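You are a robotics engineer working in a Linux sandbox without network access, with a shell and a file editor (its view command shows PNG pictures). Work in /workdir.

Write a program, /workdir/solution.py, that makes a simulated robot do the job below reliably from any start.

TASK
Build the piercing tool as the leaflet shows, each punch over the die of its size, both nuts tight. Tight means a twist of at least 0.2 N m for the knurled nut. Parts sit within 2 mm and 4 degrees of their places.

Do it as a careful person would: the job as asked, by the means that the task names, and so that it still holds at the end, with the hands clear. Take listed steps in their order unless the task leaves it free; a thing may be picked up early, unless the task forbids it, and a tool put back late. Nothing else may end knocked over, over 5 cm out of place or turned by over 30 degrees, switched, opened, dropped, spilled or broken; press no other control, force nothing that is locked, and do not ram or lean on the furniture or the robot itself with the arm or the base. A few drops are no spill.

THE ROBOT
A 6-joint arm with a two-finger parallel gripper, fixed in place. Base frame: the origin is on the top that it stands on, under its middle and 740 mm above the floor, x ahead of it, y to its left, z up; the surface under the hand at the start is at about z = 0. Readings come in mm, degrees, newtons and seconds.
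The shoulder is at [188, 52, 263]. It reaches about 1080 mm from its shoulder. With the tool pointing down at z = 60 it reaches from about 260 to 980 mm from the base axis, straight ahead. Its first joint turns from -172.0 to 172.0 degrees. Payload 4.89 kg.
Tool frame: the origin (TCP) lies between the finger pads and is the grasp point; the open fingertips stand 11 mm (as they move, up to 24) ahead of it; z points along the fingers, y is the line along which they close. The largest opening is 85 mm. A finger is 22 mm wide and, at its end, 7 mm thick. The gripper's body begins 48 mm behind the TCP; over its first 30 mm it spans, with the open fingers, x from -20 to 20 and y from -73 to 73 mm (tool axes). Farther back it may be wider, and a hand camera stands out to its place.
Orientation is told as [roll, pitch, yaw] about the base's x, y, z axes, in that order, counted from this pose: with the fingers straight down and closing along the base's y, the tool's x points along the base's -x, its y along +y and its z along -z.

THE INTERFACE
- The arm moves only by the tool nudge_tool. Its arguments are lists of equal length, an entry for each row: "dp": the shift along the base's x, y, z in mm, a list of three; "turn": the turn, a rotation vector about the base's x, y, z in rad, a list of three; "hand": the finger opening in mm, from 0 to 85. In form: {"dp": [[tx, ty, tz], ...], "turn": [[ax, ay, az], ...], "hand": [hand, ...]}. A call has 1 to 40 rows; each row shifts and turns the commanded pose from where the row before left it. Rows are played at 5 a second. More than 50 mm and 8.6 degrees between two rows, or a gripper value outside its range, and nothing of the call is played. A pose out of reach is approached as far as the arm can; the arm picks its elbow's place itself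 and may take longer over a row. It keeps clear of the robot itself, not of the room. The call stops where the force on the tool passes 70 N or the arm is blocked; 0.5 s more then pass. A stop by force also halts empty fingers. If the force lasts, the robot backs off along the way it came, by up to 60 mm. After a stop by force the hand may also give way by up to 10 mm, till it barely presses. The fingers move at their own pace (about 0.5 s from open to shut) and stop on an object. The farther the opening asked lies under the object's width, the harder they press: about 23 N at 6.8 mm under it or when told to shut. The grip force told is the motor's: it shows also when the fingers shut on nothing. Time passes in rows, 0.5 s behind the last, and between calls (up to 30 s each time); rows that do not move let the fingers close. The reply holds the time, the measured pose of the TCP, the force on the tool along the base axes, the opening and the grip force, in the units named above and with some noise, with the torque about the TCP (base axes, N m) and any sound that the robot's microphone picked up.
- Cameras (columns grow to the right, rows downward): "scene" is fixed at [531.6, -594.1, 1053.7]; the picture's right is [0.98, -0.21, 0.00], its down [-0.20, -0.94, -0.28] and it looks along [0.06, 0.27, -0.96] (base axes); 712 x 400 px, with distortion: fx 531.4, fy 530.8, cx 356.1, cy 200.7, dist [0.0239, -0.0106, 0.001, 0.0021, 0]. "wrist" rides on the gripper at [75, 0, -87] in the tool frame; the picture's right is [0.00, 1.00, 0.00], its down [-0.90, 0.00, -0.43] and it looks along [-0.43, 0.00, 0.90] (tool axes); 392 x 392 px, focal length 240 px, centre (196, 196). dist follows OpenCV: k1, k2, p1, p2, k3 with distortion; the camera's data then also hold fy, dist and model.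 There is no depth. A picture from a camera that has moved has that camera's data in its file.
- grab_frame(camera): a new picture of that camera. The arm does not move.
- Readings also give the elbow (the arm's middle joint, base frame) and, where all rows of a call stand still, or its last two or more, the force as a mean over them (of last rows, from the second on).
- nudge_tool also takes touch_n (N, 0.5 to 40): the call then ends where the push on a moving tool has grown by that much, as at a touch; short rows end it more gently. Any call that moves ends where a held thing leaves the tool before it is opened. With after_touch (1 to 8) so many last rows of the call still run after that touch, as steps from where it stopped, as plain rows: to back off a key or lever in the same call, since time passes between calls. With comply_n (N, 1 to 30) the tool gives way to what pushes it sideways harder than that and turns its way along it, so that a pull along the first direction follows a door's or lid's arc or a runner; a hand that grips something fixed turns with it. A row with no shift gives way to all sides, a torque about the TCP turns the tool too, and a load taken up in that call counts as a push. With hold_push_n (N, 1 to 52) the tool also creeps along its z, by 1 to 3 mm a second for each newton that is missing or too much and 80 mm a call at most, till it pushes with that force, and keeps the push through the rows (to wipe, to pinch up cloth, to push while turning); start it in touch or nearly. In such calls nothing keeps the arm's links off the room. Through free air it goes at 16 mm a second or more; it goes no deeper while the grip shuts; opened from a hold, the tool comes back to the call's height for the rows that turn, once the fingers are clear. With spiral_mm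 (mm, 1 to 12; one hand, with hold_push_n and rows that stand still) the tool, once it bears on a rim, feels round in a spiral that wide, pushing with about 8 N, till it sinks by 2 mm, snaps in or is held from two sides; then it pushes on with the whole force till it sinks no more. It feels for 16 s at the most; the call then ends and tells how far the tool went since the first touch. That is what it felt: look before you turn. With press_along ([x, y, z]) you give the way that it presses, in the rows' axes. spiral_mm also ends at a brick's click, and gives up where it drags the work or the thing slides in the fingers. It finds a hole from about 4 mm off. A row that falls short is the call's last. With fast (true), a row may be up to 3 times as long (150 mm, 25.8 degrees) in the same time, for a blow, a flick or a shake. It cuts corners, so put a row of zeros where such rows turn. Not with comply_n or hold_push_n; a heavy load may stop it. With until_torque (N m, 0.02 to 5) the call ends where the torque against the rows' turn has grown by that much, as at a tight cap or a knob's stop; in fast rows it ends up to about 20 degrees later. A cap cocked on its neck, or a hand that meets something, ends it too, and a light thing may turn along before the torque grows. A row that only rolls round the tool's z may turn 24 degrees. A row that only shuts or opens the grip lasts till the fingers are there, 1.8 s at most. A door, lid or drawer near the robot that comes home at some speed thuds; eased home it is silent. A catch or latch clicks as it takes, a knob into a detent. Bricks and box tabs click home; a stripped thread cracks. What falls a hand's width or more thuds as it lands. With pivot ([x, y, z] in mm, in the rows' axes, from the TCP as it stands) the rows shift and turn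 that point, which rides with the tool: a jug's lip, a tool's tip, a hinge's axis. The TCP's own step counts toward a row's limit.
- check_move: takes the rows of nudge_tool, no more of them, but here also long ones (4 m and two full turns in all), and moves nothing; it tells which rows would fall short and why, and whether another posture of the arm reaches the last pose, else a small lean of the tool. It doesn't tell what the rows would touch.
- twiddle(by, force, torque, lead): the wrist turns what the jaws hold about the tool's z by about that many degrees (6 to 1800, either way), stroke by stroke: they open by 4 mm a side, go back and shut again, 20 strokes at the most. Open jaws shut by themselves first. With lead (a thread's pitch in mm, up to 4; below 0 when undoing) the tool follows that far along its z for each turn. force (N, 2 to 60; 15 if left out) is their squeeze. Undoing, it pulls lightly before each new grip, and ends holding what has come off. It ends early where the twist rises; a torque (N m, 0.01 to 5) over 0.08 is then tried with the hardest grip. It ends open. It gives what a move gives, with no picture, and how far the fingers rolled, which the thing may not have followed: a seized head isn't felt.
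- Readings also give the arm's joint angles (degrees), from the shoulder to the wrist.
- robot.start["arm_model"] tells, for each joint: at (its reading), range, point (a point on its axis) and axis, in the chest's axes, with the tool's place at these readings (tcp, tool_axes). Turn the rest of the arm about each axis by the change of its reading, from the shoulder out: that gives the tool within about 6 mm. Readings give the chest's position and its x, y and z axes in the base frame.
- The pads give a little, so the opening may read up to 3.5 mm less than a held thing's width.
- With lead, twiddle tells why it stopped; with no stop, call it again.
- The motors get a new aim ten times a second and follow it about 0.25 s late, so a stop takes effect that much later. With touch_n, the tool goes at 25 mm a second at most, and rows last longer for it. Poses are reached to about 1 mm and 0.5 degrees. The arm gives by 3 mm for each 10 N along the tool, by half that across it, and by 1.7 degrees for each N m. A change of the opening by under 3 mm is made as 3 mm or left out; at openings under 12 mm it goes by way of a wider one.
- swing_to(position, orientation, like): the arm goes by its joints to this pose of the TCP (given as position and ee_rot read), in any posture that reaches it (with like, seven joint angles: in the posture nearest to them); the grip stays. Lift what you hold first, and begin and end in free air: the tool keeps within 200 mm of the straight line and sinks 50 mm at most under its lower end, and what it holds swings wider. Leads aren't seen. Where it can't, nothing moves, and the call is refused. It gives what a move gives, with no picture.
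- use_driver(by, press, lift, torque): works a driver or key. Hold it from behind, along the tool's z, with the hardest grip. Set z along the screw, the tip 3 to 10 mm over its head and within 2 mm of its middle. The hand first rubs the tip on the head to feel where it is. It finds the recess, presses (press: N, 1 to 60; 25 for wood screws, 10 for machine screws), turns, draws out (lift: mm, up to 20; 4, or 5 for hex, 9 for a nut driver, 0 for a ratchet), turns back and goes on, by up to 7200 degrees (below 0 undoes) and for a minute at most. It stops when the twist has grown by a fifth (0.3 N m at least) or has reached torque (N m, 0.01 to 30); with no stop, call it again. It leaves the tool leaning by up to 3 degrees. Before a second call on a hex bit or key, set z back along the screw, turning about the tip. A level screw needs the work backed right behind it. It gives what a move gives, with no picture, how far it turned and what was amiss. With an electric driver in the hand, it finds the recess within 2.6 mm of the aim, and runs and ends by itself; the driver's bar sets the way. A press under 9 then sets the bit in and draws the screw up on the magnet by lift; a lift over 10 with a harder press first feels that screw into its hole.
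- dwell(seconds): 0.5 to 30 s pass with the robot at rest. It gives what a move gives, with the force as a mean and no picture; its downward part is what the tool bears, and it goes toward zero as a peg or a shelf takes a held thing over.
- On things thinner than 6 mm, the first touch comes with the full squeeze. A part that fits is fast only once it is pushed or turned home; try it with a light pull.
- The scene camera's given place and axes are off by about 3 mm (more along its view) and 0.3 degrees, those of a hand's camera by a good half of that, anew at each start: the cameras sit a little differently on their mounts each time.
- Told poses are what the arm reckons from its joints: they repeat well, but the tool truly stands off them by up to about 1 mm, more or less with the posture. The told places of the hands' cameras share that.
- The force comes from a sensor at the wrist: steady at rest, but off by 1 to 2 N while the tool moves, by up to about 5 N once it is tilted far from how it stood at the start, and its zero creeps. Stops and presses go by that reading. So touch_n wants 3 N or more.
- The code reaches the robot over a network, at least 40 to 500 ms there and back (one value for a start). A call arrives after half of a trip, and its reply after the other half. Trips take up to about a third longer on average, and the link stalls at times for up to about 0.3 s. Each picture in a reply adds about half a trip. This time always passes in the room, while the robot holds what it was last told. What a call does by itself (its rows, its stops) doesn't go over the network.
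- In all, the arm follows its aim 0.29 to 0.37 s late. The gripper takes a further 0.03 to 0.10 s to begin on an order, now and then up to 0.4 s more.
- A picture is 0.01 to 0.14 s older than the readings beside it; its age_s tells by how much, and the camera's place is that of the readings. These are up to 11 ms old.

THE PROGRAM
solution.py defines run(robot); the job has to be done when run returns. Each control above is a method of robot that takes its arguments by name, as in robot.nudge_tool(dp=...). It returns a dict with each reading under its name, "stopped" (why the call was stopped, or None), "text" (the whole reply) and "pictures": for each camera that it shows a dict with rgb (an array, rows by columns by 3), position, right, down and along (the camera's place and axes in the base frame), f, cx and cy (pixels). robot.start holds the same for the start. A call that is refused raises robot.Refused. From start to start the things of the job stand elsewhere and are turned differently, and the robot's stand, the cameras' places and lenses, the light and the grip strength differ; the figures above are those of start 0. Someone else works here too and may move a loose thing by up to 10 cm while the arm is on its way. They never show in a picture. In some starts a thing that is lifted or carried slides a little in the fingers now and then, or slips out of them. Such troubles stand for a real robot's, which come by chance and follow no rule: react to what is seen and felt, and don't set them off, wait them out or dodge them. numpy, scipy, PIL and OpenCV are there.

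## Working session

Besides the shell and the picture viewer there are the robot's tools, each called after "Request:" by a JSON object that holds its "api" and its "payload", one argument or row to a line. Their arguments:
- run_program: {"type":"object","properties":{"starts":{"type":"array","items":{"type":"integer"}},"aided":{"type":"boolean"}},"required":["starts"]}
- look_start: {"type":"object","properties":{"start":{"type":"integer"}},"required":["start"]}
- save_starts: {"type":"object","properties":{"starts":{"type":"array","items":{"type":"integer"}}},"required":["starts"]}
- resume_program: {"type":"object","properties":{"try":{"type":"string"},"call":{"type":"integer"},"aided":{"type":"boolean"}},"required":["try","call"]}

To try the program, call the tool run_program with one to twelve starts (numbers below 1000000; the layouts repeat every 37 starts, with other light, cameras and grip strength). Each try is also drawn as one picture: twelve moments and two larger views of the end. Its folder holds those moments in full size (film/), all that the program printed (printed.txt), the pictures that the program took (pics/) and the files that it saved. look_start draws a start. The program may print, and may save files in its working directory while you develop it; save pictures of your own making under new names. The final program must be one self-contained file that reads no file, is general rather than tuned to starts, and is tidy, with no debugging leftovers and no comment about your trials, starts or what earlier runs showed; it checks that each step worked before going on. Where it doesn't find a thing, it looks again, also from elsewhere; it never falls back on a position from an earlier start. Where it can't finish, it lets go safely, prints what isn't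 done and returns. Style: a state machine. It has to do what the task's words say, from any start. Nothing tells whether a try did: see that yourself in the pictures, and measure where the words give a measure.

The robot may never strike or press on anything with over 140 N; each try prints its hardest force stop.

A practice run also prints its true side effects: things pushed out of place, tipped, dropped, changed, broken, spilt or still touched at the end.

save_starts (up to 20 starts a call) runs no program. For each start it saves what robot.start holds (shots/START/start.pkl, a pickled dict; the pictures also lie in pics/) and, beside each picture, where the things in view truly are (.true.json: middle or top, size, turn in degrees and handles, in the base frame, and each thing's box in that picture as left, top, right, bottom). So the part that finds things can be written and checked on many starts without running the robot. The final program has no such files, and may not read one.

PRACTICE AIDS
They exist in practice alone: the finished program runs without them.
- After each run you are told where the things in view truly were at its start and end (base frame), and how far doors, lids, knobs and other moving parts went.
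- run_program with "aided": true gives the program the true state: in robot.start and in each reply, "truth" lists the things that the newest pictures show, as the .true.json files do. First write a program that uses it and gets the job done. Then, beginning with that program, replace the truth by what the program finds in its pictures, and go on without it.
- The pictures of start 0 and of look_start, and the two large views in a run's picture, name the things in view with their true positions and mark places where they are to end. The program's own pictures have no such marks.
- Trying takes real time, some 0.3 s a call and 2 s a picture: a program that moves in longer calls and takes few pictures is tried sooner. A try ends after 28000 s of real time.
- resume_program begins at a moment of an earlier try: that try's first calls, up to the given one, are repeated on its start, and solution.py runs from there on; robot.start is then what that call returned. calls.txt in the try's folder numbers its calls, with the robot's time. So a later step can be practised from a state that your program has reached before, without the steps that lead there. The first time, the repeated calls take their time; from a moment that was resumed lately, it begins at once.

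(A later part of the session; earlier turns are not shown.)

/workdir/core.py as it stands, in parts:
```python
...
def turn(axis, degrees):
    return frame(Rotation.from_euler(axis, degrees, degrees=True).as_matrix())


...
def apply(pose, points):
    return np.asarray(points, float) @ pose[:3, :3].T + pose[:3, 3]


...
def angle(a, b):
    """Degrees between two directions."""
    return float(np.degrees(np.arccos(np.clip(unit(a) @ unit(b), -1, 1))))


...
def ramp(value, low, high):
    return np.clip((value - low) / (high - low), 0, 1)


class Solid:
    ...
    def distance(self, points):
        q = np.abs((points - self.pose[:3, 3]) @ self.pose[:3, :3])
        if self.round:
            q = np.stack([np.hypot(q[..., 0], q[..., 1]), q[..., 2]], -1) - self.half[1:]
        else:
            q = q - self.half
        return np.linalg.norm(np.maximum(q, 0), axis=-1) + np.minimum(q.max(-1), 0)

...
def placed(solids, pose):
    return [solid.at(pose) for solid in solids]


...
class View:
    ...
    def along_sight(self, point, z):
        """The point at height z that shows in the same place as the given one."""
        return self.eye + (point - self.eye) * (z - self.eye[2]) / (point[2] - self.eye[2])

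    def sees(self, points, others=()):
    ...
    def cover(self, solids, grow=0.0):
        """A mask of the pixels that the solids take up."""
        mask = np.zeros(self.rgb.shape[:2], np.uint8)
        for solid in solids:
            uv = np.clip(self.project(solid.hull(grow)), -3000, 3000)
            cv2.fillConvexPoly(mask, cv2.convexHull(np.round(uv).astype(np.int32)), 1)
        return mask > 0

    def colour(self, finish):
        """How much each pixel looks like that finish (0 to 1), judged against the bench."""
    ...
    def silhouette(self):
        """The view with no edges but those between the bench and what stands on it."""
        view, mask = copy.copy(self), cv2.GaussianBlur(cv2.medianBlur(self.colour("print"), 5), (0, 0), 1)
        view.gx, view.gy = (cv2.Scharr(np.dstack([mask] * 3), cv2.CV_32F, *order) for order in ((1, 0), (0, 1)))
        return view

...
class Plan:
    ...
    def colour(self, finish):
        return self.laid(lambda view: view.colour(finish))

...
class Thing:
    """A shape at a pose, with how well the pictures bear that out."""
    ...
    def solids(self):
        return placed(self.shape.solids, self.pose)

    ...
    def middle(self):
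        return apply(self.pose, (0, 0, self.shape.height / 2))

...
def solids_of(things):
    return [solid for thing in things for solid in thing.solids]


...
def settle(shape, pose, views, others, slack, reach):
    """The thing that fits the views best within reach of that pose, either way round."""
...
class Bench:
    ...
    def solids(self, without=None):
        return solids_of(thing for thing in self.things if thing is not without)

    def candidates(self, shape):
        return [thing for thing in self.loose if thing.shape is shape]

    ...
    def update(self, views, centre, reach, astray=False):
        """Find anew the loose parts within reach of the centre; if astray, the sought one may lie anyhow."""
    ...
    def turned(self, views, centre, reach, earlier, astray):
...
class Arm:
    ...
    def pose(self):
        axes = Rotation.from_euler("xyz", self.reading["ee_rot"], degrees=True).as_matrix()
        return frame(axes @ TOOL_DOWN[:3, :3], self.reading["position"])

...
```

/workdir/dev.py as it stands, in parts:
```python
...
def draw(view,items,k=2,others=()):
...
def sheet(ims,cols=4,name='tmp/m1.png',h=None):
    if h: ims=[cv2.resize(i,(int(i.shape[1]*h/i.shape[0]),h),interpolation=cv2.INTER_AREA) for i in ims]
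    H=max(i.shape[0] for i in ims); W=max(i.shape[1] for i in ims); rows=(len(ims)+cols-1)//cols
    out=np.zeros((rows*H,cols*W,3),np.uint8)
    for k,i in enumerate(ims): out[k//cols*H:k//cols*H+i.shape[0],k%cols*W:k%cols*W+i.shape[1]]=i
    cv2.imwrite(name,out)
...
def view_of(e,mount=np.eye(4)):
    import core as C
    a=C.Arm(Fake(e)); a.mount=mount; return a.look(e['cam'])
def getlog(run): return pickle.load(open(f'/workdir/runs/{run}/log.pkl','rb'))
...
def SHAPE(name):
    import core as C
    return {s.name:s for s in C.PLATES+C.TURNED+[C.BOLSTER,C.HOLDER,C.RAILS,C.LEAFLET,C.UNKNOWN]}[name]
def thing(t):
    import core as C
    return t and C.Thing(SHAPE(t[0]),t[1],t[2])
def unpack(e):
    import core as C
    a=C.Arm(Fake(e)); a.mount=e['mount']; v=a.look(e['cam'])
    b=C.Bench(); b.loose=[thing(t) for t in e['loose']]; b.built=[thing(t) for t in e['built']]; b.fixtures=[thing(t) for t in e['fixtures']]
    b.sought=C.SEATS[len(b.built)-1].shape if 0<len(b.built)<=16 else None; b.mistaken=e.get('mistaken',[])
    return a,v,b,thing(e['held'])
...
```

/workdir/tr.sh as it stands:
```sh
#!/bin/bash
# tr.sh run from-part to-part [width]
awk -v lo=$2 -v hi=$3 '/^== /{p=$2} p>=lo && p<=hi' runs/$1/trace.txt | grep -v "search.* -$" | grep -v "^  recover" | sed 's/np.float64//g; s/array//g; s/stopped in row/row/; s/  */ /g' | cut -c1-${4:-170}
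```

```bash
cd /workdir && cat > t_ly3.py <<'EOF'
# usage: t_ly3.py run:lo:hi ... -> replays update() over the search pictures with the refined leaflet, lists matches against truth
from dev import *; import core as C, sys
np.set_printoptions(precision=1,suppress=True,linewidth=200)
def refined(L):
    lf=thing(L[-1]['fixtures'][0]); m=L[-1]['mount']
    return C.settle(C.LEAFLET,lf.pose,[view_of(e,m).silhouette() for e in L if e['tag'] in('calibrate','survey')],(),C.LEVEL,12)
if __name__=='__main__':
  ims=[]
  for a in sys.argv[1:]:
    run,lo,hi=a.split(':'); L=getlog(run); lf=refined(L)
    for e in L:
        if int(lo)<=e['n']<=int(hi) and e['tag'] in('search','sight'):
            arm,v,b,h=unpack(e); b.fixtures[0]=lf; b.mistaken=[]
            b.loose=[t for t in b.loose if not(t.shape is b.sought and abs(t.pose[2,2])<0.9)]
            c=v.along_sight(v.eye+v.camera[:3,2],10) if e['tag']=='search' else thing(e['part']).middle
            b.update([v],c,140 if e['tag']=='search' else 60,True)
            T=[t for t in e['truth'] or [] if t['name']==b.sought.name]
            print(run,e['n'],e['tag'],b.sought.name,[(t.middle,t.pose[:3,2].round(2).tolist(),round(t.score,2)) for t in b.candidates(b.sought)],[(t['centre'],t['tilt'],t['yaw']) for t in T])
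            ims.append(draw(v,[(t.shape,t.pose,f'{t.score:.2f}') for t in b.candidates(b.sought)],1))
  sheet(ims[:12],4)
EOF
./py t_ly3.py 042_start139:140:200
```

```text
042_start139 141 search guide pillar [(array([ 604.7, -116. ,    8. ]), [-1.0, -0.05, 0.0], np.float64(0.62))] [([605.0, -116.0, 8.0], 90, -87.0), ([478.0, -330.0, 48.0], 0, -30.0)]
042_start139 146 search guide pillar [(array([ 604.3, -116.3,    8. ]), [-1.0, -0.05, -0.0], np.float64(0.65))] [([605.0, -116.0, 8.0], 90, -87.0), ([478.0, -330.0, 48.0], 0, -30.0)]
042_start139 153 search guide pillar [(array([ 604.1, -116.7,    8. ]), [-1.0, -0.05, -0.0], np.float64(0.68))] [([605.0, -116.0, 8.0], 90, -87.0), ([478.0, -330.0, 48.0], 0, -30.0)]
042_start139 163 search guide pillar [(array([ 553.7, -120. ,    8. ]), [-1.0, -0.08, 0.0], np.float64(0.52))] [([554.0, -119.0, 8.0], 90, -87.0), ([478.0, -330.0, 48.0], 0, -30.0)]
042_start139 170 search guide pillar [] [([554.0, -119.0, 8.0], 90, -87.0), ([478.0, -330.0, 48.0], 0, -30.0)]
042_start139 175 search guide pillar [(array([ 585.2, -117.7,    8. ]), [-1.0, -0.06, 0.0], np.float64(0.45))] [([554.0, -119.0, 8.0], 90, -87.0), ([478.0, -330.0, 48.0], 0, -30.0)]
042_start139 182 search guide pillar [(array([ 554. , -119.7,    8. ]), [-1.0, -0.06, -0.0], np.float64(0.68))] [([554.0, -119.0, 8.0], 90, -87.0), ([478.0, -330.0, 48.0], 0, -30.0)]
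042_start139 192 search guide pillar [] [([554.0, -119.0, 8.0], 90, -87.0), ([478.0, -330.0, 48.0], 0, -30.0)]
042_start139 195 search guide pillar [] [([554.0, -119.0, 8.0], 90, -87.0), ([478.0, -330.0, 48.0], 0, -30.0)]
042_start139 198 search guide pillar [(array([646.3,  95.6,   8. ]), [0.99, 0.13, -0.0], np.float64(0.36))] [([554.0, -119.0, 8.0], 90, -87.0), ([478.0, -330.0, 48.0], 0, -30.0)]
```

View /workdir/tmp/m1.png

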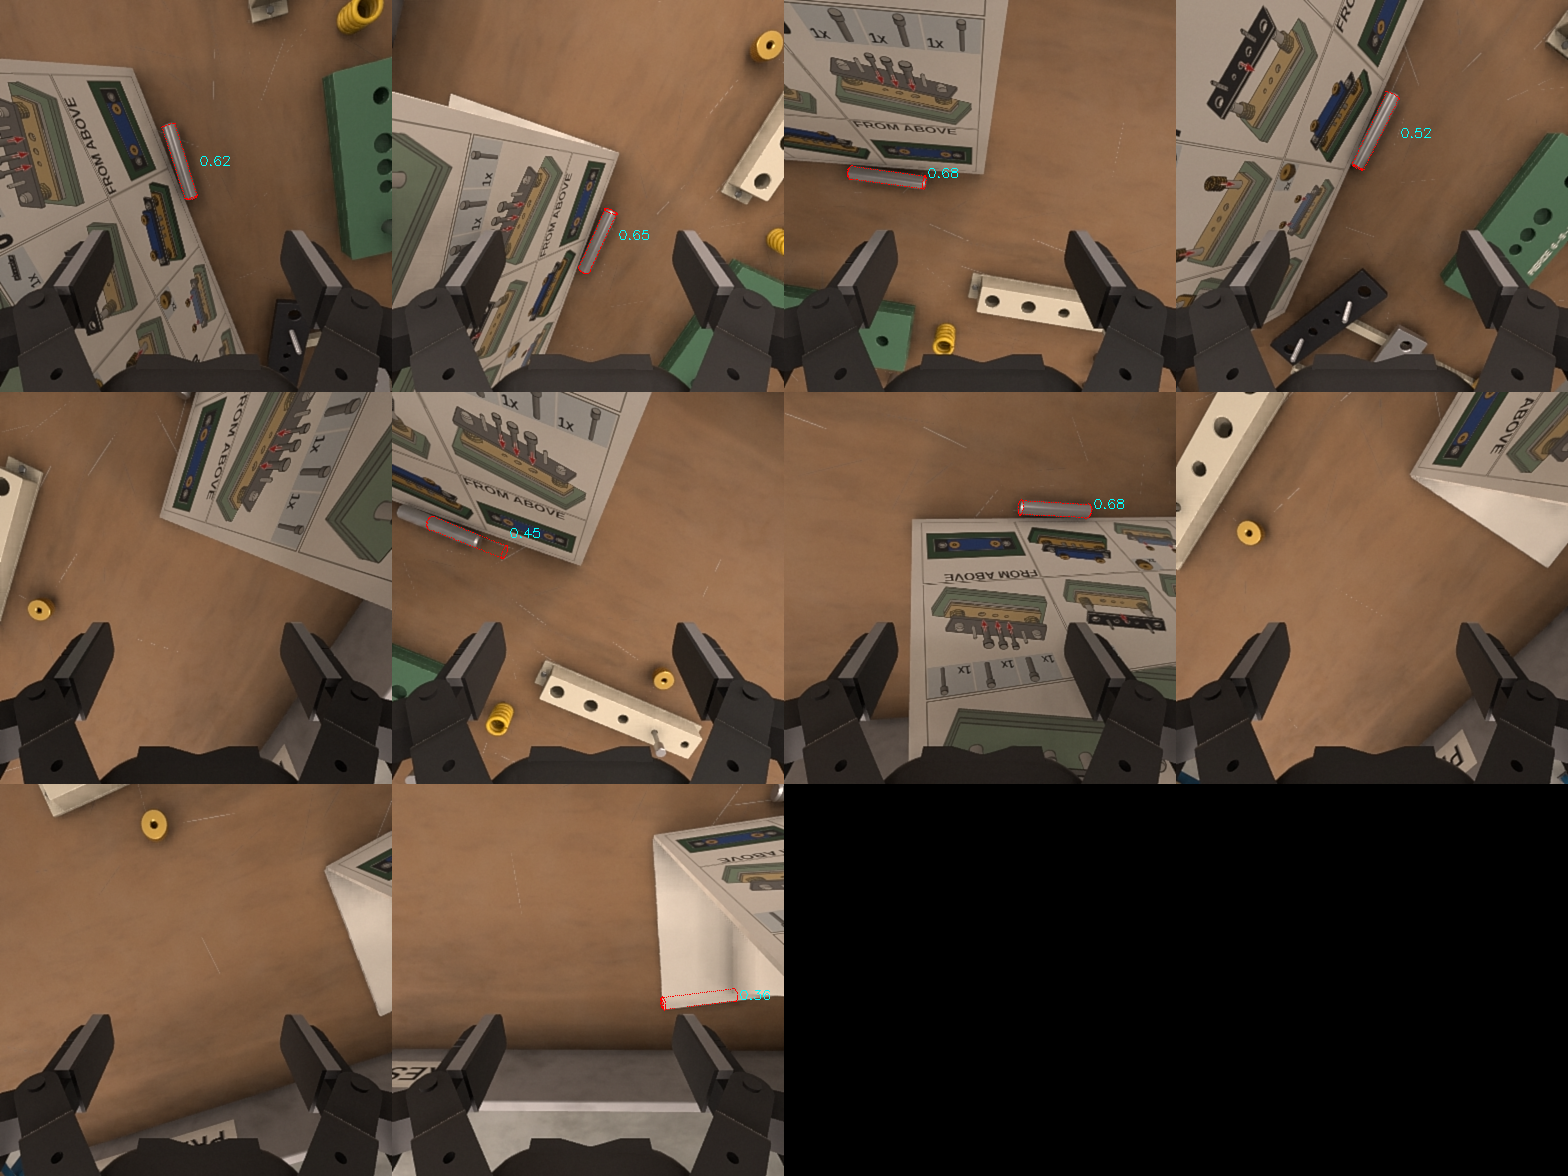

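```bash
cd /workdir && ./tr.sh 042_start135 11 11 170 | grep -v 'check would' | head -50; ./py t_ly3.py 042_start135:310:350
```

```text
== 11 small punch #301 t=429.4
 sight #303-304 [ 885.2 -139.6 4. ] 0.58 err [ 0.2 0.4 -0.5] tilt 0.0/0 lean 0 cost 1.7
 DROP small punch row 10/15 at [ 12.2 0.1 172.9]
 !! aim #307-310 t=443.8: the held thing left the tool (test) 
 search #314-317 [(([ 681.2, -231.9, 4.9]), (0.42), 'err [ 4.2 0.1 -0.1] tilt 86.0/86')]
 !! approach #317-317 t=451.0: the small punch is out of reach 
 search #319-322 [(([ 692.8, -245.8, 26.5]), (0.41), 'err [ 15.8 -13.8 21.5] tilt 180.0/86')]
 !! sight #324-325 t=464.6: the small punch is not as it was 
 !! drag #327-327 t=469.3: there is no clear way for the hand 
 search #329-332 [(([ 549.6, -258.3, 35.9]), (0.41), 'err [-127.4 -26.3 30.9] tilt 86.0/86')]
 !! approach #332-332 t=479.3: the small punch is out of reach 
 search #337-340 [(([ 537.7, -263.2, 48.6]), (0.38), 'err [-139.3 -31.2 43.6] tilt 180.0/86')]
 !! sight #342-343 t=500.2: the small punch is not as it was 
 !! search #416-419 t=604.9: the small punch is not to be seen [punch 0.00 [ 526.9 -230. 35.8]]
 SKIP small punch
042_start135 317 search small punch [(array([ 681.3, -231.9,    4.9]), [-0.8, 0.6, 0.07], np.float64(0.42))] [([677.0, -232.0, 5.0], 86, -123.0)]
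042_start135 322 search small punch [(array([ 693. , -246. ,   26.5]), [0.0, -0.0, -1.0], np.float64(0.4))] [([677.0, -232.0, 5.0], 86, -123.0)]
042_start135 325 sight small punch [(array([ 678.2, -231.7,    4.9]), [0.73, -0.68, 0.07], np.float64(0.44))] [([677.0, -232.0, 5.0], 86, -123.0)]
042_start135 332 search small punch [(array([ 549.6, -258.3,   35.9]), [0.99, -0.08, 0.07], np.float64(0.41))] [([677.0, -232.0, 5.0], 86, -123.0)]
042_start135 337 search small punch [] [([677.0, -232.0, 5.0], 86, -123.0)]
042_start135 340 search small punch [(array([ 678. , -231.5,    4.9]), [0.72, -0.69, 0.07], np.float64(0.47))] [([677.0, -232.0, 5.0], 86, -123.0)]
042_start135 343 sight small punch [] [([677.0, -232.0, 5.0], 86, -123.0)]
042_start135 348 search small punch [] [([677.0, -232.0, 5.0], 86, -123.0)]
```

View /workdir/tmp/m1.png

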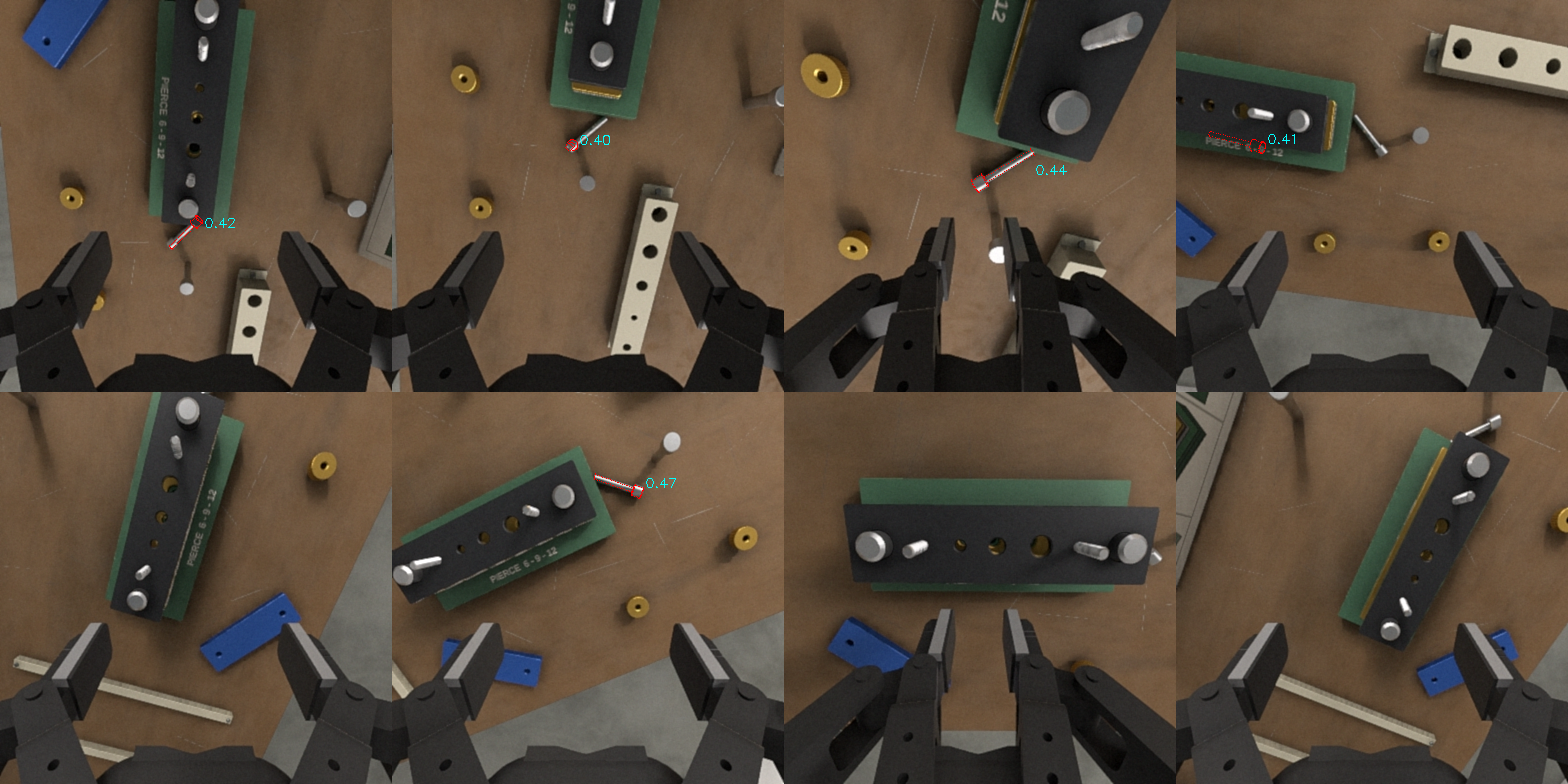

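```bash
cd /workdir && cat t_reg2.py; echo ------; cat t_fill.py; echo -----; cat t_reg.py; ls runs | wc -l; ls runs/*/log.pkl | wc -l; du -sh runs
```

```text
import pickle,sys
R=pickle.load(open(f'/workdir/tmp/reg_{sys.argv[1]}.pkl','rb'))
for r in R:
    if r['kind']!='ok': print(r['run'][:3]+r['run'][9:].rjust(3),r['n'],r['tag'][:3],r['kind'],r['name'].replace(' die',''),'*'*r['sought'],f"{r['score']:.2f} t{r['tilt']:.0f} z{r['z']:.0f}",*[n.replace(' die','') for n in r['near'] if n!=r['name']][:2])
print('lying steel ok',[(r['tag'][:2],r['name'].split()[-1][:2],round(float(r['score']),2)) for r in R if r['kind']=='ok' and r['tilt']>60 and r['tilt']<120 and any(k in r['name'] for k in('bush','punch','pillar'))])
------
from dev import *; import core as C, sys, collections
np.set_printoptions(precision=2,suppress=True,linewidth=200)
S=collections.defaultdict(list)
for d in sorted(glob.glob('runs/018*')+glob.glob('runs/022*')):
    L=getlog(d[5:]); k=0
    for i,e in enumerate(L):
        if e['cam']!='wrist' or not e['truth'] or not e['built']: continue
        if e['tag']=='search':
            k+=1
            if k>6: continue
        if e['tag'] not in('check','sight','search','survey'): continue
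        if e['tag']=='survey':
            nx=[x for x in L[i:] if x['loose']]
            if not nx or i%2: continue
            e={**e,'loose':nx[0]['loose'],'fixtures':nx[0]['fixtures']}
        a,v,b,h=unpack(e)
        if e['tag']=='check':
            things=[C.located(C.Thing(b.sought,e['place']),[v],C.SEATED,b.solids())]
        else: things=[t for t in b.loose if v.sees(t.middle[None])[0] and (e['tag']!='sight' or t.shape is b.sought)]
        for t in things:
            hh=C.STUD_TOP if t.shape is C.PUNCH_PLATE else t.shape.height
            ok=any(x['name']==t.shape.name and np.linalg.norm(C.apply(t.pose,(0,0,hh/2))-x['centre'])<3 for x in e['truth'])
            if not ok and e['tag']!='check': continue
            others=b.solids(t)
            if C.outline(t.shape,t.pose,v,others)[2]<0.6 and e['tag']!='check': continue
            f,g=C.likeness(t.shape,t.pose,v,others)
            nm=t.shape.name.split()[-1] if isinstance(t.shape,C.Turned) else t.shape.name
            S[nm,'check' if e['tag']=='check' else 'loose',ok,abs(t.pose[2,2])>0.7].append((f,g,t.score,d[9:]+':'+str(e['n'])))
for k in sorted(S):
    A=np.array([x[:3] for x in S[k]]); low=sorted(S[k])[:2]
    print(k,len(A),'fill',np.percentile(A[:,0],[0,2,10,50,100]),'grain' if not k[3] else 'score',np.percentile(A[:,1 if not k[3] else 2],[0,10,50,100]),[x[3] for x in low])
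-----
# perception regression over logged sight/search pictures; writes tmp/reg_<tag>.pkl
from dev import *; import core as C, sys, multiprocessing as mp
cv2.setNumThreads(1)
def one(run):
    out=[]; L=getlog(run); known={}
    for e in L:
        if e['tag'] not in('sight','search') or not e['truth'] or len(e['built'])>16: continue
        a,v,b,h=unpack(e); sh=b.sought; b.mistaken=[]
        c=thing(e['part']).middle if e['tag']=='sight' else v.along_sight(v.eye+v.camera[:3,:3]@C.apply(C.turn('x',14),(0,0,1)),10)
        if e['tag']=='search' and e['n']%9>2: continue
        old=list(b.loose); reach=60 if e['tag']=='sight' else 140
        seen=[]; acc=b.accept
        def spy(things,views): seen.extend(things); acc(things,views)
        b.accept=spy; b.update([v],c,reach,True)
        new=[x for x in b.loose if x not in old]
        def mid(x): return C.apply(x.pose,(0,0,(C.STUD_TOP if x.shape is C.PUNCH_PLATE else x.shape.height)/2))
        def match(x): return [t for t in e['truth'] if t['name']==x.shape.name and np.linalg.norm(mid(x)-t['centre'])<6]
        for x in new:
            near=[t['name'] for t in e['truth'] if np.hypot(*(mid(x)-t['centre'])[:2])<20]
            out.append(dict(run=run,n=e['n'],tag=e['tag'],kind='ok' if match(x) else 'wrong' if near else 'ghost',name=x.shape.name,sought=x.shape is sh,score=x.score,tilt=C.angle(x.pose[:3,2],C.UP),z=x.middle[2],near=near))
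        for t in e['truth']:
            p=np.array(t['centre'],float)
            if t['name']==sh.name and np.hypot(*(p-c)[:2])<reach-15 and v.sees(p[None])[0] and not any(np.linalg.norm(p-mid(x))<6 for x in b.loose+b.built):
                cs=[x.score for x in seen if x.shape is sh and np.linalg.norm(mid(x)-p)<6]
                out.append(dict(run=run,n=e['n'],tag=e['tag'],kind='miss',name=sh.name,sought=True,score=max(cs,default=0),tilt=t['tilt'],z=p[2],near=[]))
    return out
if __name__=='__main__':
    runs=sorted(os.path.basename(d) for p in sys.argv[2:] for d in glob.glob(f'runs/{p}*') if os.path.exists(d+'/log.pkl'))
    with mp.Pool() as p: R=sum(p.map(one,runs,1),[])
    pickle.dump(R,open(f'tmp/reg_{sys.argv[1]}.pkl','wb'))
    import collections; print(sorted(collections.Counter((r['tag'],r['kind'],r['sought']) for r in R).items()))
137
126
7.1G	runs
```

```bash
cd /workdir && cat > t_set.py <<'EOF'
# collects all matches of the sought round part in logged search/sight pictures, with labels -> tmp/set_<tag>.pkl
from dev import *; import core as C, sys, multiprocessing as mp
from t_ly3 import refined
cv2.setNumThreads(1)
def one(run):
    out=[]; L=getlog(run)
    if not L or not L[-1]['fixtures']: return []
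    lf=refined(L) if any(e['tag']=='survey' for e in L) else None
    for e in L:
        if e['tag'] not in('sight','search') or not e['truth'] or len(e['built'])>16: continue
        a,v,b,h=unpack(e); sh=b.sought; b.mistaken=[]
        if sh not in C.TURNED: continue
        if lf: b.fixtures[0]=lf
        T=[t for t in e['truth'] if t['name']==sh.name]
        c=thing(e['part']).middle if e['tag']=='sight' else v.along_sight(v.eye+v.camera[:3,:3]@C.apply(C.turn('x',14),(0,0,1)),10)
        reach=60 if e['tag']=='sight' else 140
        odd=[t for t in T if t['tilt']>20 and np.hypot(*(t['centre']-c)[:2])<reach]
        if not odd and (e['tag']=='sight' or e['n']%9>2): continue
        b.loose=[t for t in b.loose if not (t.shape is sh and np.hypot(*(t.middle-c)[:2])<reach+30)]
        b.loose=[t for t in b.loose if t.shape not in C.TURNED or any(x['name']==t.shape.name and np.linalg.norm(t.middle-x['centre'])<6 for x in e['truth']) or not v.sees(t.middle[None])[0]]
        known=b.solids()
        seen=[t for t in b.turned([v],c,reach,[],True) if t.shape is sh and t.score>0.2 and all(s.distance(t.middle)>4 for s in C.solids_of(b.loose+b.built))]
        out.append(dict(run=run,n=e['n'],tag=e['tag'],name=sh.name,known=[(t.shape.name,t.pose,t.score) for t in b.things],c=c,reach=reach,T=T,truth=e['truth'],cands=[(t.pose,t.score) for t in seen],
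             e={k:e[k] for k in('state','pic','cam','mount')}))
    return out
if __name__=='__main__':
    runs=sorted(os.path.basename(d) for p in sys.argv[2:] for d in glob.glob(f'runs/{p}*') if os.path.exists(d+'/log.pkl'))
    with mp.Pool() as p: R=sum(p.map(one,runs,1),[])
    pickle.dump(R,open(f'tmp/set_{sys.argv[1]}.pkl','wb'))
    import collections; print(len(R),collections.Counter(r['name'] for r in R))
EOF
ls runs | cut -c1-3 | uniq -c | tr '\n' ' '; export OMP_NUM_THREADS=1 OPENBLAS_NUM_THREADS=1; time ./py t_set.py a 022 023 024 025 026 027 028 029 030 031 032 033 034 035 036 037 042
```

```text
      1 002       1 004       1 005       1 007       1 008       1 009       1 010       1 011       6 012       1 013       3 014       8 015       1 016       1 017      10 018       1 019       1 020       1 021      12 022       1 023       1 024       1 025       1 026       1 027       1 028      12 029      12 030       1 031       1 032       1 033       1 034       1 035       1 036      12 037       1 038      11 039      12 040       1 041      11 042 809 Counter({'medium die bush': 199, 'die spring': 110, 'guide pillar': 100, 'large die bush': 94, 'medium punch': 81, 'knurled nut': 77, 'small die bush': 68, 'small punch': 44, 'large punch': 36})
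real	7m7.542s
user	13m24.684s
sys	0m4.671s
```

```bash
cd /workdir && cat > t_set2.py <<'EOF'
from dev import *; import core as C, sys, collections
np.set_printoptions(precision=2,suppress=True,linewidth=200)
def load(tag='a'):
    R=pickle.load(open(f'tmp/set_{tag}.pkl','rb')); votes=collections.defaultdict(lambda:np.zeros(3))
    def near(sh,pose,T):
        x=C.Thing(sh,pose); tl=C.angle(pose[:3,2],C.UP)
        for t in T:
            d=abs(tl-t['tilt'])
            if not sh.neck: d=min(d,abs(180-tl-t['tilt']))
            if np.linalg.norm(x.middle-t['centre'])<5 and d<22: return t
    for r in R:
        sh=r['shape']=SHAPE(r['name'])
        for pose,s in r['cands']:
            t=near(sh,pose,r['T'])
            if t and sh.neck: votes[r['run'][4:],tuple(t['centre'])]+=pose[:3,2]*s**4
    for r in R:
        sh=r['shape']; r['lab']=[]
        for pose,s in r['cands']:
            t=near(sh,pose,r['T'])
            ok=bool(t) and (not sh.neck or C.angle(pose[:3,2],votes[r['run'][4:],tuple(t['centre'])])<25)
            if ok and not sh.neck and 45<t['tilt']<135: ok='pos'
            d=min([np.linalg.norm((C.Thing(sh,pose).middle-t['centre'])[:2]) for t in r['T']],default=999)
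            r['lab'].append('ok' if ok else 'near' if d<35 else 'ghost')
    return R
def report(R,key,need=0.35):
    S=collections.defaultdict(collections.Counter)
    for r in R:
        c=[(s,l,p) for (p,_),s,l in zip(r['cands'],r[key],r['lab'])]; nm=r['name'].split()[-1]
        v=r.get('v')
        odd=[t for t in r['T'] if t['tilt']>20 and t['tilt']<160 and np.hypot(*(t['centre']-r['c'])[:2])<r['reach']-10]
        nd=need-0.1*(nm=='spring'); acc=[]
        for s,l,p in sorted(c,key=lambda x:-x[0]):
            x=C.Thing(r['shape'],p)
            if s>nd and all(so.distance(x.middle)>4 for a in acc for so in a[0].solids) and x.solids[0].distance(np.r_[r['c'][:2],x.middle[2]])<r['reach']: acc.append((x,l))
        for x,l in acc:
            if l!='ok': S[nm][l]+=1
        for t in odd: S[nm]['hit' if any(l=='ok' and np.linalg.norm(x.middle-t['centre'])<5 for x,l in acc) else 'low' if any(l=='ok' and np.linalg.norm(C.Thing(r['shape'],p).middle-t['centre'])<5 for s,l,p in c) else 'none']+=1
    for k in sorted(S): print(key,need,k,dict(sorted(S[k].items())))
if __name__=='__main__':
    R=load()
    for r in R: r['base']=[s for _,s in r['cands']]
    for n in (0.35,0.42,0.49): report(R,'base',n)
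EOF
./py t_set2.py
```

```text
base 0.35 bush {'ghost': 20, 'hit': 122, 'low': 4, 'near': 37, 'none': 49}
base 0.35 nut {'hit': 2, 'near': 5, 'none': 1}
base 0.35 pillar {'ghost': 5, 'hit': 48, 'low': 1, 'near': 2, 'none': 2}
base 0.35 punch {'ghost': 13, 'hit': 97, 'low': 12, 'near': 10, 'none': 7}
base 0.35 spring {'hit': 5, 'near': 7}
base 0.42 bush {'ghost': 6, 'hit': 83, 'low': 43, 'near': 25, 'none': 49}
base 0.42 nut {'hit': 2, 'near': 5, 'none': 1}
base 0.42 pillar {'hit': 40, 'low': 9, 'near': 1, 'none': 2}
base 0.42 punch {'hit': 82, 'low': 27, 'near': 3, 'none': 7}
base 0.42 spring {'hit': 5, 'near': 4}
base 0.49 bush {'ghost': 1, 'hit': 59, 'low': 67, 'near': 11, 'none': 49}
base 0.49 nut {'hit': 2, 'near': 3, 'none': 1}
base 0.49 pillar {'hit': 30, 'low': 19, 'near': 1, 'none': 2}
base 0.49 punch {'hit': 58, 'low': 51, 'none': 7}
base 0.49 spring {'hit': 4, 'low': 1, 'near': 4}
```

```bash
cd /workdir && cat > t_set3.py <<'EOF'
from t_set2 import *
def prep(R):
    for r in R:
        r['v']=view_of(r['e'],r['e']['mount']); r['K']=[thing(t) for t in r['known']]; r['base']=[s for _,s in r['cands']]
def feats(r):
    v=r['v']; sh=r['shape']; known=C.solids_of(r['K'])
    free=~(v.cover(v.blockers,2)|v.cover(known,1)); like=v.colour(sh.finish); nw=v.colour('print'); out=[]
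    for pose,s in r['cands']:
        so=C.placed(sh.solids,pose); body=v.cover(so,-0.5); ring=v.cover(so,5)&~v.cover(so,1.5)
        f=lambda im,m: im[m&free].sum()/max((m&free).sum(),1)
        out.append((s,(body&free).sum()/max(body.sum(),1),f(like,body),f(like,ring),f(nw,body),f(nw,ring),abs(pose[2,2]),C.Thing(sh,pose).floor))
    return np.array(out).reshape(-1,8)
if __name__=='__main__':
    R=load(); prep(R); S=collections.defaultdict(list)
    for r in R:
        for f,l in zip(feats(r),r['lab']):
            if f[0]>0.3: S[r['name'].split()[-1],'top' if f[7]>5 else 'bench','up' if f[6]>0.7 else 'ly',l].append(f)
    for k in sorted(S):
        A=np.array(S[k]); P=lambda x: np.percentile(x,[5,25,50,75,95])
        print(k,len(A),'score',P(A[:,0]),'free',np.percentile(A[:,1],[5,50]),'in',P(A[:,2]),'out',P(A[:,3]),'nw',P(A[:,4]-A[:,5]))
EOF
./py t_set3.py
```

```text
Shell command timed out.
Tool interaction exceeded 880.0 seconds.
```

```bash

```

```text
(no output)
```

```bash
cd /workdir && pkill -f t_set3; free -m; cat > t_set3.py <<'EOF'
from t_set2 import *
def ctx(r): return view_of(r['e'],r['e']['mount']),[thing(t) for t in r['known']]
def feats(r):
    v,K=ctx(r); sh=r['shape']; known=C.solids_of(K)
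    free=~(v.cover(v.blockers,2)|v.cover(known,1)); like=v.colour(sh.finish); nw=v.colour('print'); out=[]
    for pose,s in r['cands']:
        so=C.placed(sh.solids,pose); body=v.cover(so,-0.5); ring=v.cover(so,5)&~v.cover(so,1.5)
        f=lambda im,m: im[m&free].sum()/max((m&free).sum(),1)
        out.append((s,(body&free).sum()/max(body.sum(),1),f(like,body),f(like,ring),f(nw,body),f(nw,ring),abs(pose[2,2]),C.Thing(sh,pose).floor))
    return np.array(out).reshape(-1,8)
if __name__=='__main__':
    R=load(); S=collections.defaultdict(list)
    for r in R:
        if not r['cands']: continue
        for f,l in zip(feats(r),r['lab']):
            if f[0]>0.3: S[r['name'].split()[-1],'top' if f[7]>5 else 'bench','up' if f[6]>0.7 else 'ly',l].append(f)
    for k in sorted(S):
        A=np.array(S[k]); P=lambda x: np.percentile(x,[5,25,50,75,95])
        print(k,len(A),'score',P(A[:,0]),'free',np.percentile(A[:,1],[5,50]),'in',P(A[:,2]),'out',P(A[:,3]),'nw',P(A[:,4]-A[:,5]))
EOF
timeout 400 ./py t_set3.py
```

```text
               total        used        free      shared  buff/cache   available
Mem:            3984         252        3825          13          62        3732
Swap:              0           0           0
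('bush', 'bench', 'ly', 'ghost') 21 score [0.3  0.31 0.33 0.36 0.39] free [0.31 1.  ] in [0.54 0.65 0.71 0.89 0.97] out [0.   0.05 0.09 0.16 0.3 ] nw [0.22 0.42 0.67 0.8  0.83]
('bush', 'bench', 'ly', 'near') 49 score [0.31 0.32 0.34 0.37 0.48] free [0.76 1.  ] in [0.53 0.64 0.69 0.77 0.82] out [0.   0.   0.   0.03 0.08] nw [0.56 0.69 0.81 0.86 0.92]
('bush', 'bench', 'ly', 'ok') 253 score [0.33 0.38 0.46 0.55 0.61] free [0.68 0.99] in [0.74 0.82 0.87 0.9  0.95] out [0.   0.   0.   0.   0.01] nw [0.78 0.86 0.9  0.93 0.96]
('bush', 'bench', 'up', 'ghost') 37 score [0.3  0.33 0.35 0.39 0.47] free [0.23 0.76] in [0.43 0.59 0.68 0.72 0.79] out [0.   0.   0.   0.06 0.3 ] nw [0.46 0.53 0.63 0.69 0.83]
('bush', 'bench', 'up', 'near') 139 score [0.3  0.32 0.34 0.36 0.4 ] free [0.63 0.98] in [0.71 0.81 0.89 0.94 0.99] out [0.   0.   0.   0.01 0.1 ] nw [0.69 0.81 0.92 0.96 0.98]
('bush', 'bench', 'up', 'ok') 102 score [0.55 0.64 0.68 0.7  0.73] free [0.78 1.  ] in [0.53 0.66 0.73 0.76 0.83] out [0. 0. 0. 0. 0.] nw [0.57 0.72 0.85 0.89 0.94]
('bush', 'top', 'ly', 'ghost') 20 score [0.31 0.32 0.34 0.38 0.41] free [0. 0.] in [0.   0.   0.   0.   0.57] out [0.   0.   0.   0.   0.04] nw [-0.    0.    0.    0.    0.55]
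('bush', 'top', 'ly', 'near') 51 score [0.31 0.32 0.34 0.37 0.44] free [0. 0.] in [0. 0. 0. 0. 0.] out [0. 0. 0. 0. 0.] nw [0. 0. 0. 0. 0.]
('bush', 'top', 'ly', 'ok') 2 score [0.39 0.4  0.41 0.42 0.43] free [0.18 0.19] in [0.98 0.98 0.98 0.98 0.98] out [0. 0. 0. 0. 0.] nw [0.99 1.   1.   1.   1.  ]
('bush', 'top', 'up', 'ghost') 16 score [0.3  0.31 0.33 0.36 0.44] free [0.   0.18] in [0.   0.   0.   0.14 0.69] out [0. 0. 0. 0. 0.] nw [-0.02  0.    0.    0.14  0.72]
('bush', 'top', 'up', 'near') 43 score [0.31 0.36 0.42 0.48 0.58] free [0. 0.] in [0. 0. 0. 0. 0.] out [0. 0. 0. 0. 0.] nw [0. 0. 0. 0. 0.]
('bush', 'top', 'up', 'ok') 2 score [0.66 0.68 0.7  0.72 0.73] free [0. 0.] in [0. 0. 0. 0. 0.] out [0. 0. 0. 0. 0.] nw [0. 0. 0. 0. 0.]
('nut', 'bench', 'ly', 'near') 280 score [0.31 0.34 0.36 0.41 0.56] free [1. 1.] in [0.64 0.89 0.95 0.97 0.99] out [0.   0.   0.   0.02 0.26] nw [0.53 0.86 0.97 0.99 1.  ]
('nut', 'bench', 'ly', 'ok') 6 score [0.36 0.52 0.55 0.6  0.62] free [1. 1.] in [0.82 0.97 0.98 1.   1.  ] out [0.   0.   0.   0.   0.07] nw [0.76 0.99 1.   1.   1.  ]
('nut', 'bench', 'up', 'near') 162 score [0.34 0.48 0.52 0.53 0.76] free [1. 1.] in [0.68 0.97 0.99 0.99 1.  ] out [0.   0.   0.   0.   0.02] nw [0.9  0.99 1.   1.   1.  ]
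('nut', 'bench', 'up', 'ok') 144 score [0.75 0.8  0.82 0.85 0.87] free [1. 1.] in [0.7  0.99 1.   1.   1.  ] out [0.   0.   0.   0.   0.01] nw [0.97 1.   1.   1.   1.  ]
('nut', 'top', 'up', 'ghost') 1 score [0.31 0.31 0.31 0.31 0.31] free [0. 0.] in [0. 0. 0. 0. 0.] out [0. 0. 0. 0. 0.] nw [0. 0. 0. 0. 0.]
('pillar', 'bench', 'ly', 'ghost') 7 score [0.34 0.35 0.36 0.4  0.41] free [0.54 1.  ] in [0.8  0.95 0.95 0.97 0.98] out [0.13 0.28 0.42 0.45 0.46] nw [0.37 0.5  0.53 0.69 0.84]
('pillar', 'bench', 'ly', 'near') 112 score [0.31 0.33 0.37 0.41 0.47] free [0.83 1.  ] in [0.68 0.7  0.73 0.75 0.79] out [0.07 0.08 0.1  0.13 0.16] nw [0.56 0.6  0.63 0.66 0.71]
('pillar', 'bench', 'ly', 'ok') 98 score [0.34 0.42 0.52 0.59 0.65] free [0.87 1.  ] in [0.91 0.93 0.94 0.96 0.98] out [0.   0.   0.   0.   0.07] nw [0.88 0.92 0.95 0.97 0.98]
('pillar', 'bench', 'up', 'ghost') 4 score [0.34 0.34 0.34 0.35 0.35] free [0.96 0.96] in [0.3 0.3 0.3 0.3 0.3] out [0.2  0.21 0.22 0.23 0.23] nw [0.09 0.09 0.11 0.12 0.12]
('pillar', 'bench', 'up', 'near') 9 score [0.31 0.31 0.34 0.48 0.61] free [0.09 0.5 ] in [0.84 0.9  0.99 0.99 1.  ] out [0.   0.   0.27 0.28 0.3 ] nw [0.6  0.62 0.72 0.99 1.  ]
('pillar', 'bench', 'up', 'ok') 2 score [0.66 0.66 0.66 0.66 0.66] free [0.15 0.15] in [0.98 0.98 0.98 0.98 0.98] out [0. 0. 0. 0. 0.] nw [0.99 0.99 0.99 0.99 0.99]
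('pillar', 'top', 'ly', 'ghost') 1 score [0.32 0.32 0.32 0.32 0.32] free [0. 0.] in [0. 0. 0. 0. 0.] out [0. 0. 0. 0. 0.] nw [-0. -0. -0. -0. -0.]
('pillar', 'top', 'ly', 'near') 1 score [0.33 0.33 0.33 0.33 0.33] free [0. 0.] in [0. 0. 0. 0. 0.] out [0. 0. 0. 0. 0.] nw [0. 0. 0. 0. 0.]
('pillar', 'top', 'ly', 'ok') 8 score [0.36 0.41 0.43 0.45 0.48] free [0.   0.03] in [0.   0.31 0.5  0.59 0.78] out [0. 0. 0. 0. 0.] nw [0.   0.33 0.53 0.62 0.82]
('pillar', 'top', 'up', 'ghost') 1 score [0.39 0.39 0.39 0.39 0.39] free [0. 0.] in [0. 0. 0. 0. 0.] out [0. 0. 0. 0. 0.] nw [0. 0. 0. 0. 0.]
('pillar', 'top', 'up', 'near') 1 score [0.39 0.39 0.39 0.39 0.39] free [0. 0.] in [0. 0. 0. 0. 0.] out [0. 0. 0. 0. 0.] nw [-0.12 -0.12 -0.12 -0.12 -0.12]
('pillar', 'top', 'up', 'ok') 1 score [0.74 0.74 0.74 0.74 0.74] free [0.18 0.18] in [1. 1. 1. 1. 1.] out [0. 0. 0. 0. 0.] nw [1. 1. 1. 1. 1.]
('punch', 'bench', 'ly', 'ghost') 13 score [0.31 0.32 0.35 0.36 0.38] free [0.81 1.  ] in [0.78 0.82 0.83 0.92 0.97] out [0.1  0.11 0.16 0.27 0.34] nw [0.47 0.67 0.73 0.79 0.82]
('punch', 'bench', 'ly', 'near') 121 score [0.31 0.31 0.33 0.35 0.42] free [0.57 1.  ] in [0.55 0.61 0.64 0.68 0.92] out [0.06 0.08 0.09 0.11 0.15] nw [0.46 0.51 0.54 0.58 0.74]
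('punch', 'bench', 'ly', 'ok') 209 score [0.34 0.44 0.5  0.54 0.59] free [0.96 1.  ] in [0.83 0.89 0.93 0.95 0.97] out [0. 0. 0. 0. 0.] nw [0.85 0.92 0.95 0.97 0.98]
('punch', 'bench', 'up', 'ghost') 9 score [0.3  0.31 0.31 0.31 0.32] free [1. 1.] in [0.52 0.55 0.58 0.76 0.81] out [0.13 0.14 0.14 0.19 0.21] nw [0.38 0.43 0.45 0.57 0.62]
('punch', 'bench', 'up', 'near') 28 score [0.3  0.31 0.32 0.36 0.43] free [1. 1.] in [0.46 0.64 0.78 0.83 0.96] out [0.07 0.09 0.11 0.13 0.18] nw [0.32 0.53 0.7  0.74 0.85]
('punch', 'top', 'ly', 'ghost') 41 score [0.3  0.31 0.32 0.34 0.38] free [0. 0.] in [0. 0. 0. 0. 0.] out [0. 0. 0. 0. 0.] nw [-0.01  0.    0.    0.    0.  ]
('punch', 'top', 'ly', 'near') 2 score [0.31 0.32 0.33 0.33 0.34] free [0.65 0.66] in [0.82 0.82 0.83 0.83 0.83] out [0.01 0.01 0.01 0.01 0.01] nw [0.93 0.94 0.94 0.95 0.95]
('punch', 'top', 'up', 'ghost') 6 score [0.32 0.33 0.35 0.36 0.37] free [0. 0.] in [0. 0. 0. 0. 0.] out [0. 0. 0. 0. 0.] nw [-0.09  0.    0.    0.    0.  ]
('spring', 'bench', 'ly', 'near') 4 score [0.34 0.34 0.35 0.35 0.36] free [0.51 0.69] in [0.79 0.79 0.85 0.91 0.91] out [0.06 0.06 0.16 0.27 0.27] nw [0.52 0.52 0.68 0.85 0.85]
('spring', 'bench', 'ly', 'ok') 10 score [0.34 0.38 0.43 0.45 0.64] free [0.61 1.  ] in [0.93 0.95 0.98 1.   1.  ] out [0.   0.   0.01 0.02 0.03] nw [0.92 0.93 0.97 0.98 1.  ]
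('spring', 'bench', 'up', 'ok') 22 score [0.68 0.8  0.82 0.93 0.94] free [1. 1.] in [0.77 0.8  0.85 0.91 0.92] out [0.   0.01 0.04 0.05 0.08] nw [0.72 0.76 0.81 0.89 0.92]
('spring', 'top', 'up', 'near') 10 score [0.4  0.42 0.5  0.6  0.77] free [0. 0.] in [0. 0. 0. 1. 1.] out [0.   0.   0.   0.01 0.01] nw [-0.01  0.    0.    0.99  1.  ]
('spring', 'top', 'up', 'ok') 29 score [0.55 0.58 0.66 0.7  0.76] free [0. 0.] in [0. 0. 0. 0. 1.] out [0. 0. 0. 0. 0.] nw [0. 0. 0. 0. 1.]
```

```bash
cd /workdir && cat > t_set4.py <<'EOF'
from t_set3 import *
R=load()
for r in R: r['F']=feats(r) if r['cands'] else np.zeros((0,8)); r['base']=[s for _,s in r['cands']]; r['up']=np.array([p[2,2] for p,_ in r['cands']]); del r['e']
R=[r for r in R if r['shape'].finish=='steel']
report(R,'base',0.35)
for g,k,lo,hi in ((0.35,2,0.45,0.85),(0.35,3,0.45,0.85),(0.3,3,0.55,0.9),(0.4,3,0.55,0.9)):
    print(g,k,lo,hi)
    for r in R:
        F=r['F']; up=r['up'] if r['shape'].neck else np.abs(r['up'])
        r['new']=F[:,0]*(1+g*(up<0.9)*F[:,1]*(2*C.ramp(F[:,2]-k*F[:,3],lo,hi)-1))
    for n in (0.35,0.42,0.49): report(R,'new',n)
EOF
timeout 500 ./py t_set4.py
```

```text
base 0.35 bush {'ghost': 20, 'hit': 122, 'low': 4, 'near': 37, 'none': 49}
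base 0.35 pillar {'ghost': 5, 'hit': 48, 'low': 1, 'near': 2, 'none': 2}
base 0.35 punch {'ghost': 13, 'hit': 97, 'low': 12, 'near': 10, 'none': 7}
0.35 2 0.45 0.85
new 0.35 bush {'ghost': 20, 'hit': 126, 'near': 36, 'none': 49}
new 0.35 pillar {'ghost': 3, 'hit': 49, 'near': 2, 'none': 2}
new 0.35 punch {'ghost': 10, 'hit': 105, 'low': 4, 'near': 11, 'none': 7}
new 0.42 bush {'ghost': 5, 'hit': 120, 'low': 6, 'near': 25, 'none': 49}
new 0.42 pillar {'hit': 48, 'low': 1, 'near': 1, 'none': 2}
new 0.42 punch {'hit': 101, 'low': 8, 'near': 4, 'none': 7}
new 0.49 bush {'ghost': 1, 'hit': 101, 'low': 25, 'near': 11, 'none': 49}
new 0.49 pillar {'hit': 43, 'low': 6, 'near': 1, 'none': 2}
new 0.49 punch {'hit': 95, 'low': 14, 'near': 1, 'none': 7}
0.35 3 0.45 0.85
new 0.35 bush {'ghost': 18, 'hit': 126, 'near': 36, 'none': 49}
new 0.35 pillar {'ghost': 2, 'hit': 49, 'near': 2, 'none': 2}
new 0.35 punch {'ghost': 9, 'hit': 105, 'low': 4, 'near': 9, 'none': 7}
new 0.42 bush {'ghost': 5, 'hit': 120, 'low': 6, 'near': 25, 'none': 49}
new 0.42 pillar {'hit': 48, 'low': 1, 'near': 1, 'none': 2}
new 0.42 punch {'hit': 101, 'low': 8, 'near': 1, 'none': 7}
new 0.49 bush {'ghost': 1, 'hit': 99, 'low': 27, 'near': 11, 'none': 49}
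new 0.49 pillar {'hit': 43, 'low': 6, 'near': 1, 'none': 2}
new 0.49 punch {'hit': 94, 'low': 15, 'none': 7}
0.3 3 0.55 0.9
new 0.35 bush {'ghost': 17, 'hit': 123, 'low': 3, 'near': 36, 'none': 49}
new 0.35 pillar {'ghost': 2, 'hit': 49, 'near': 2, 'none': 2}
new 0.35 punch {'ghost': 9, 'hit': 104, 'low': 5, 'near': 8, 'none': 7}
new 0.42 bush {'ghost': 5, 'hit': 108, 'low': 18, 'near': 26, 'none': 49}
new 0.42 pillar {'hit': 48, 'low': 1, 'near': 1, 'none': 2}
new 0.42 punch {'hit': 99, 'low': 10, 'none': 7}
new 0.49 bush {'ghost': 1, 'hit': 81, 'low': 45, 'near': 11, 'none': 49}
new 0.49 pillar {'hit': 43, 'low': 6, 'near': 1, 'none': 2}
new 0.49 punch {'hit': 87, 'low': 22, 'none': 7}
0.4 3 0.55 0.9
new 0.35 bush {'ghost': 16, 'hit': 123, 'low': 3, 'near': 36, 'none': 49}
new 0.35 pillar {'ghost': 2, 'hit': 49, 'near': 2, 'none': 2}
new 0.35 punch {'ghost': 9, 'hit': 104, 'low': 5, 'near': 5, 'none': 7}
new 0.42 bush {'ghost': 5, 'hit': 111, 'low': 15, 'near': 26, 'none': 49}
new 0.42 pillar {'hit': 48, 'low': 1, 'near': 1, 'none': 2}
new 0.42 punch {'hit': 100, 'low': 9, 'none': 7}
new 0.49 bush {'ghost': 1, 'hit': 87, 'low': 39, 'near': 11, 'none': 49}
new 0.49 pillar {'hit': 44, 'low': 5, 'near': 1, 'none': 2}
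new 0.49 punch {'hit': 94, 'low': 15, 'none': 7}
```

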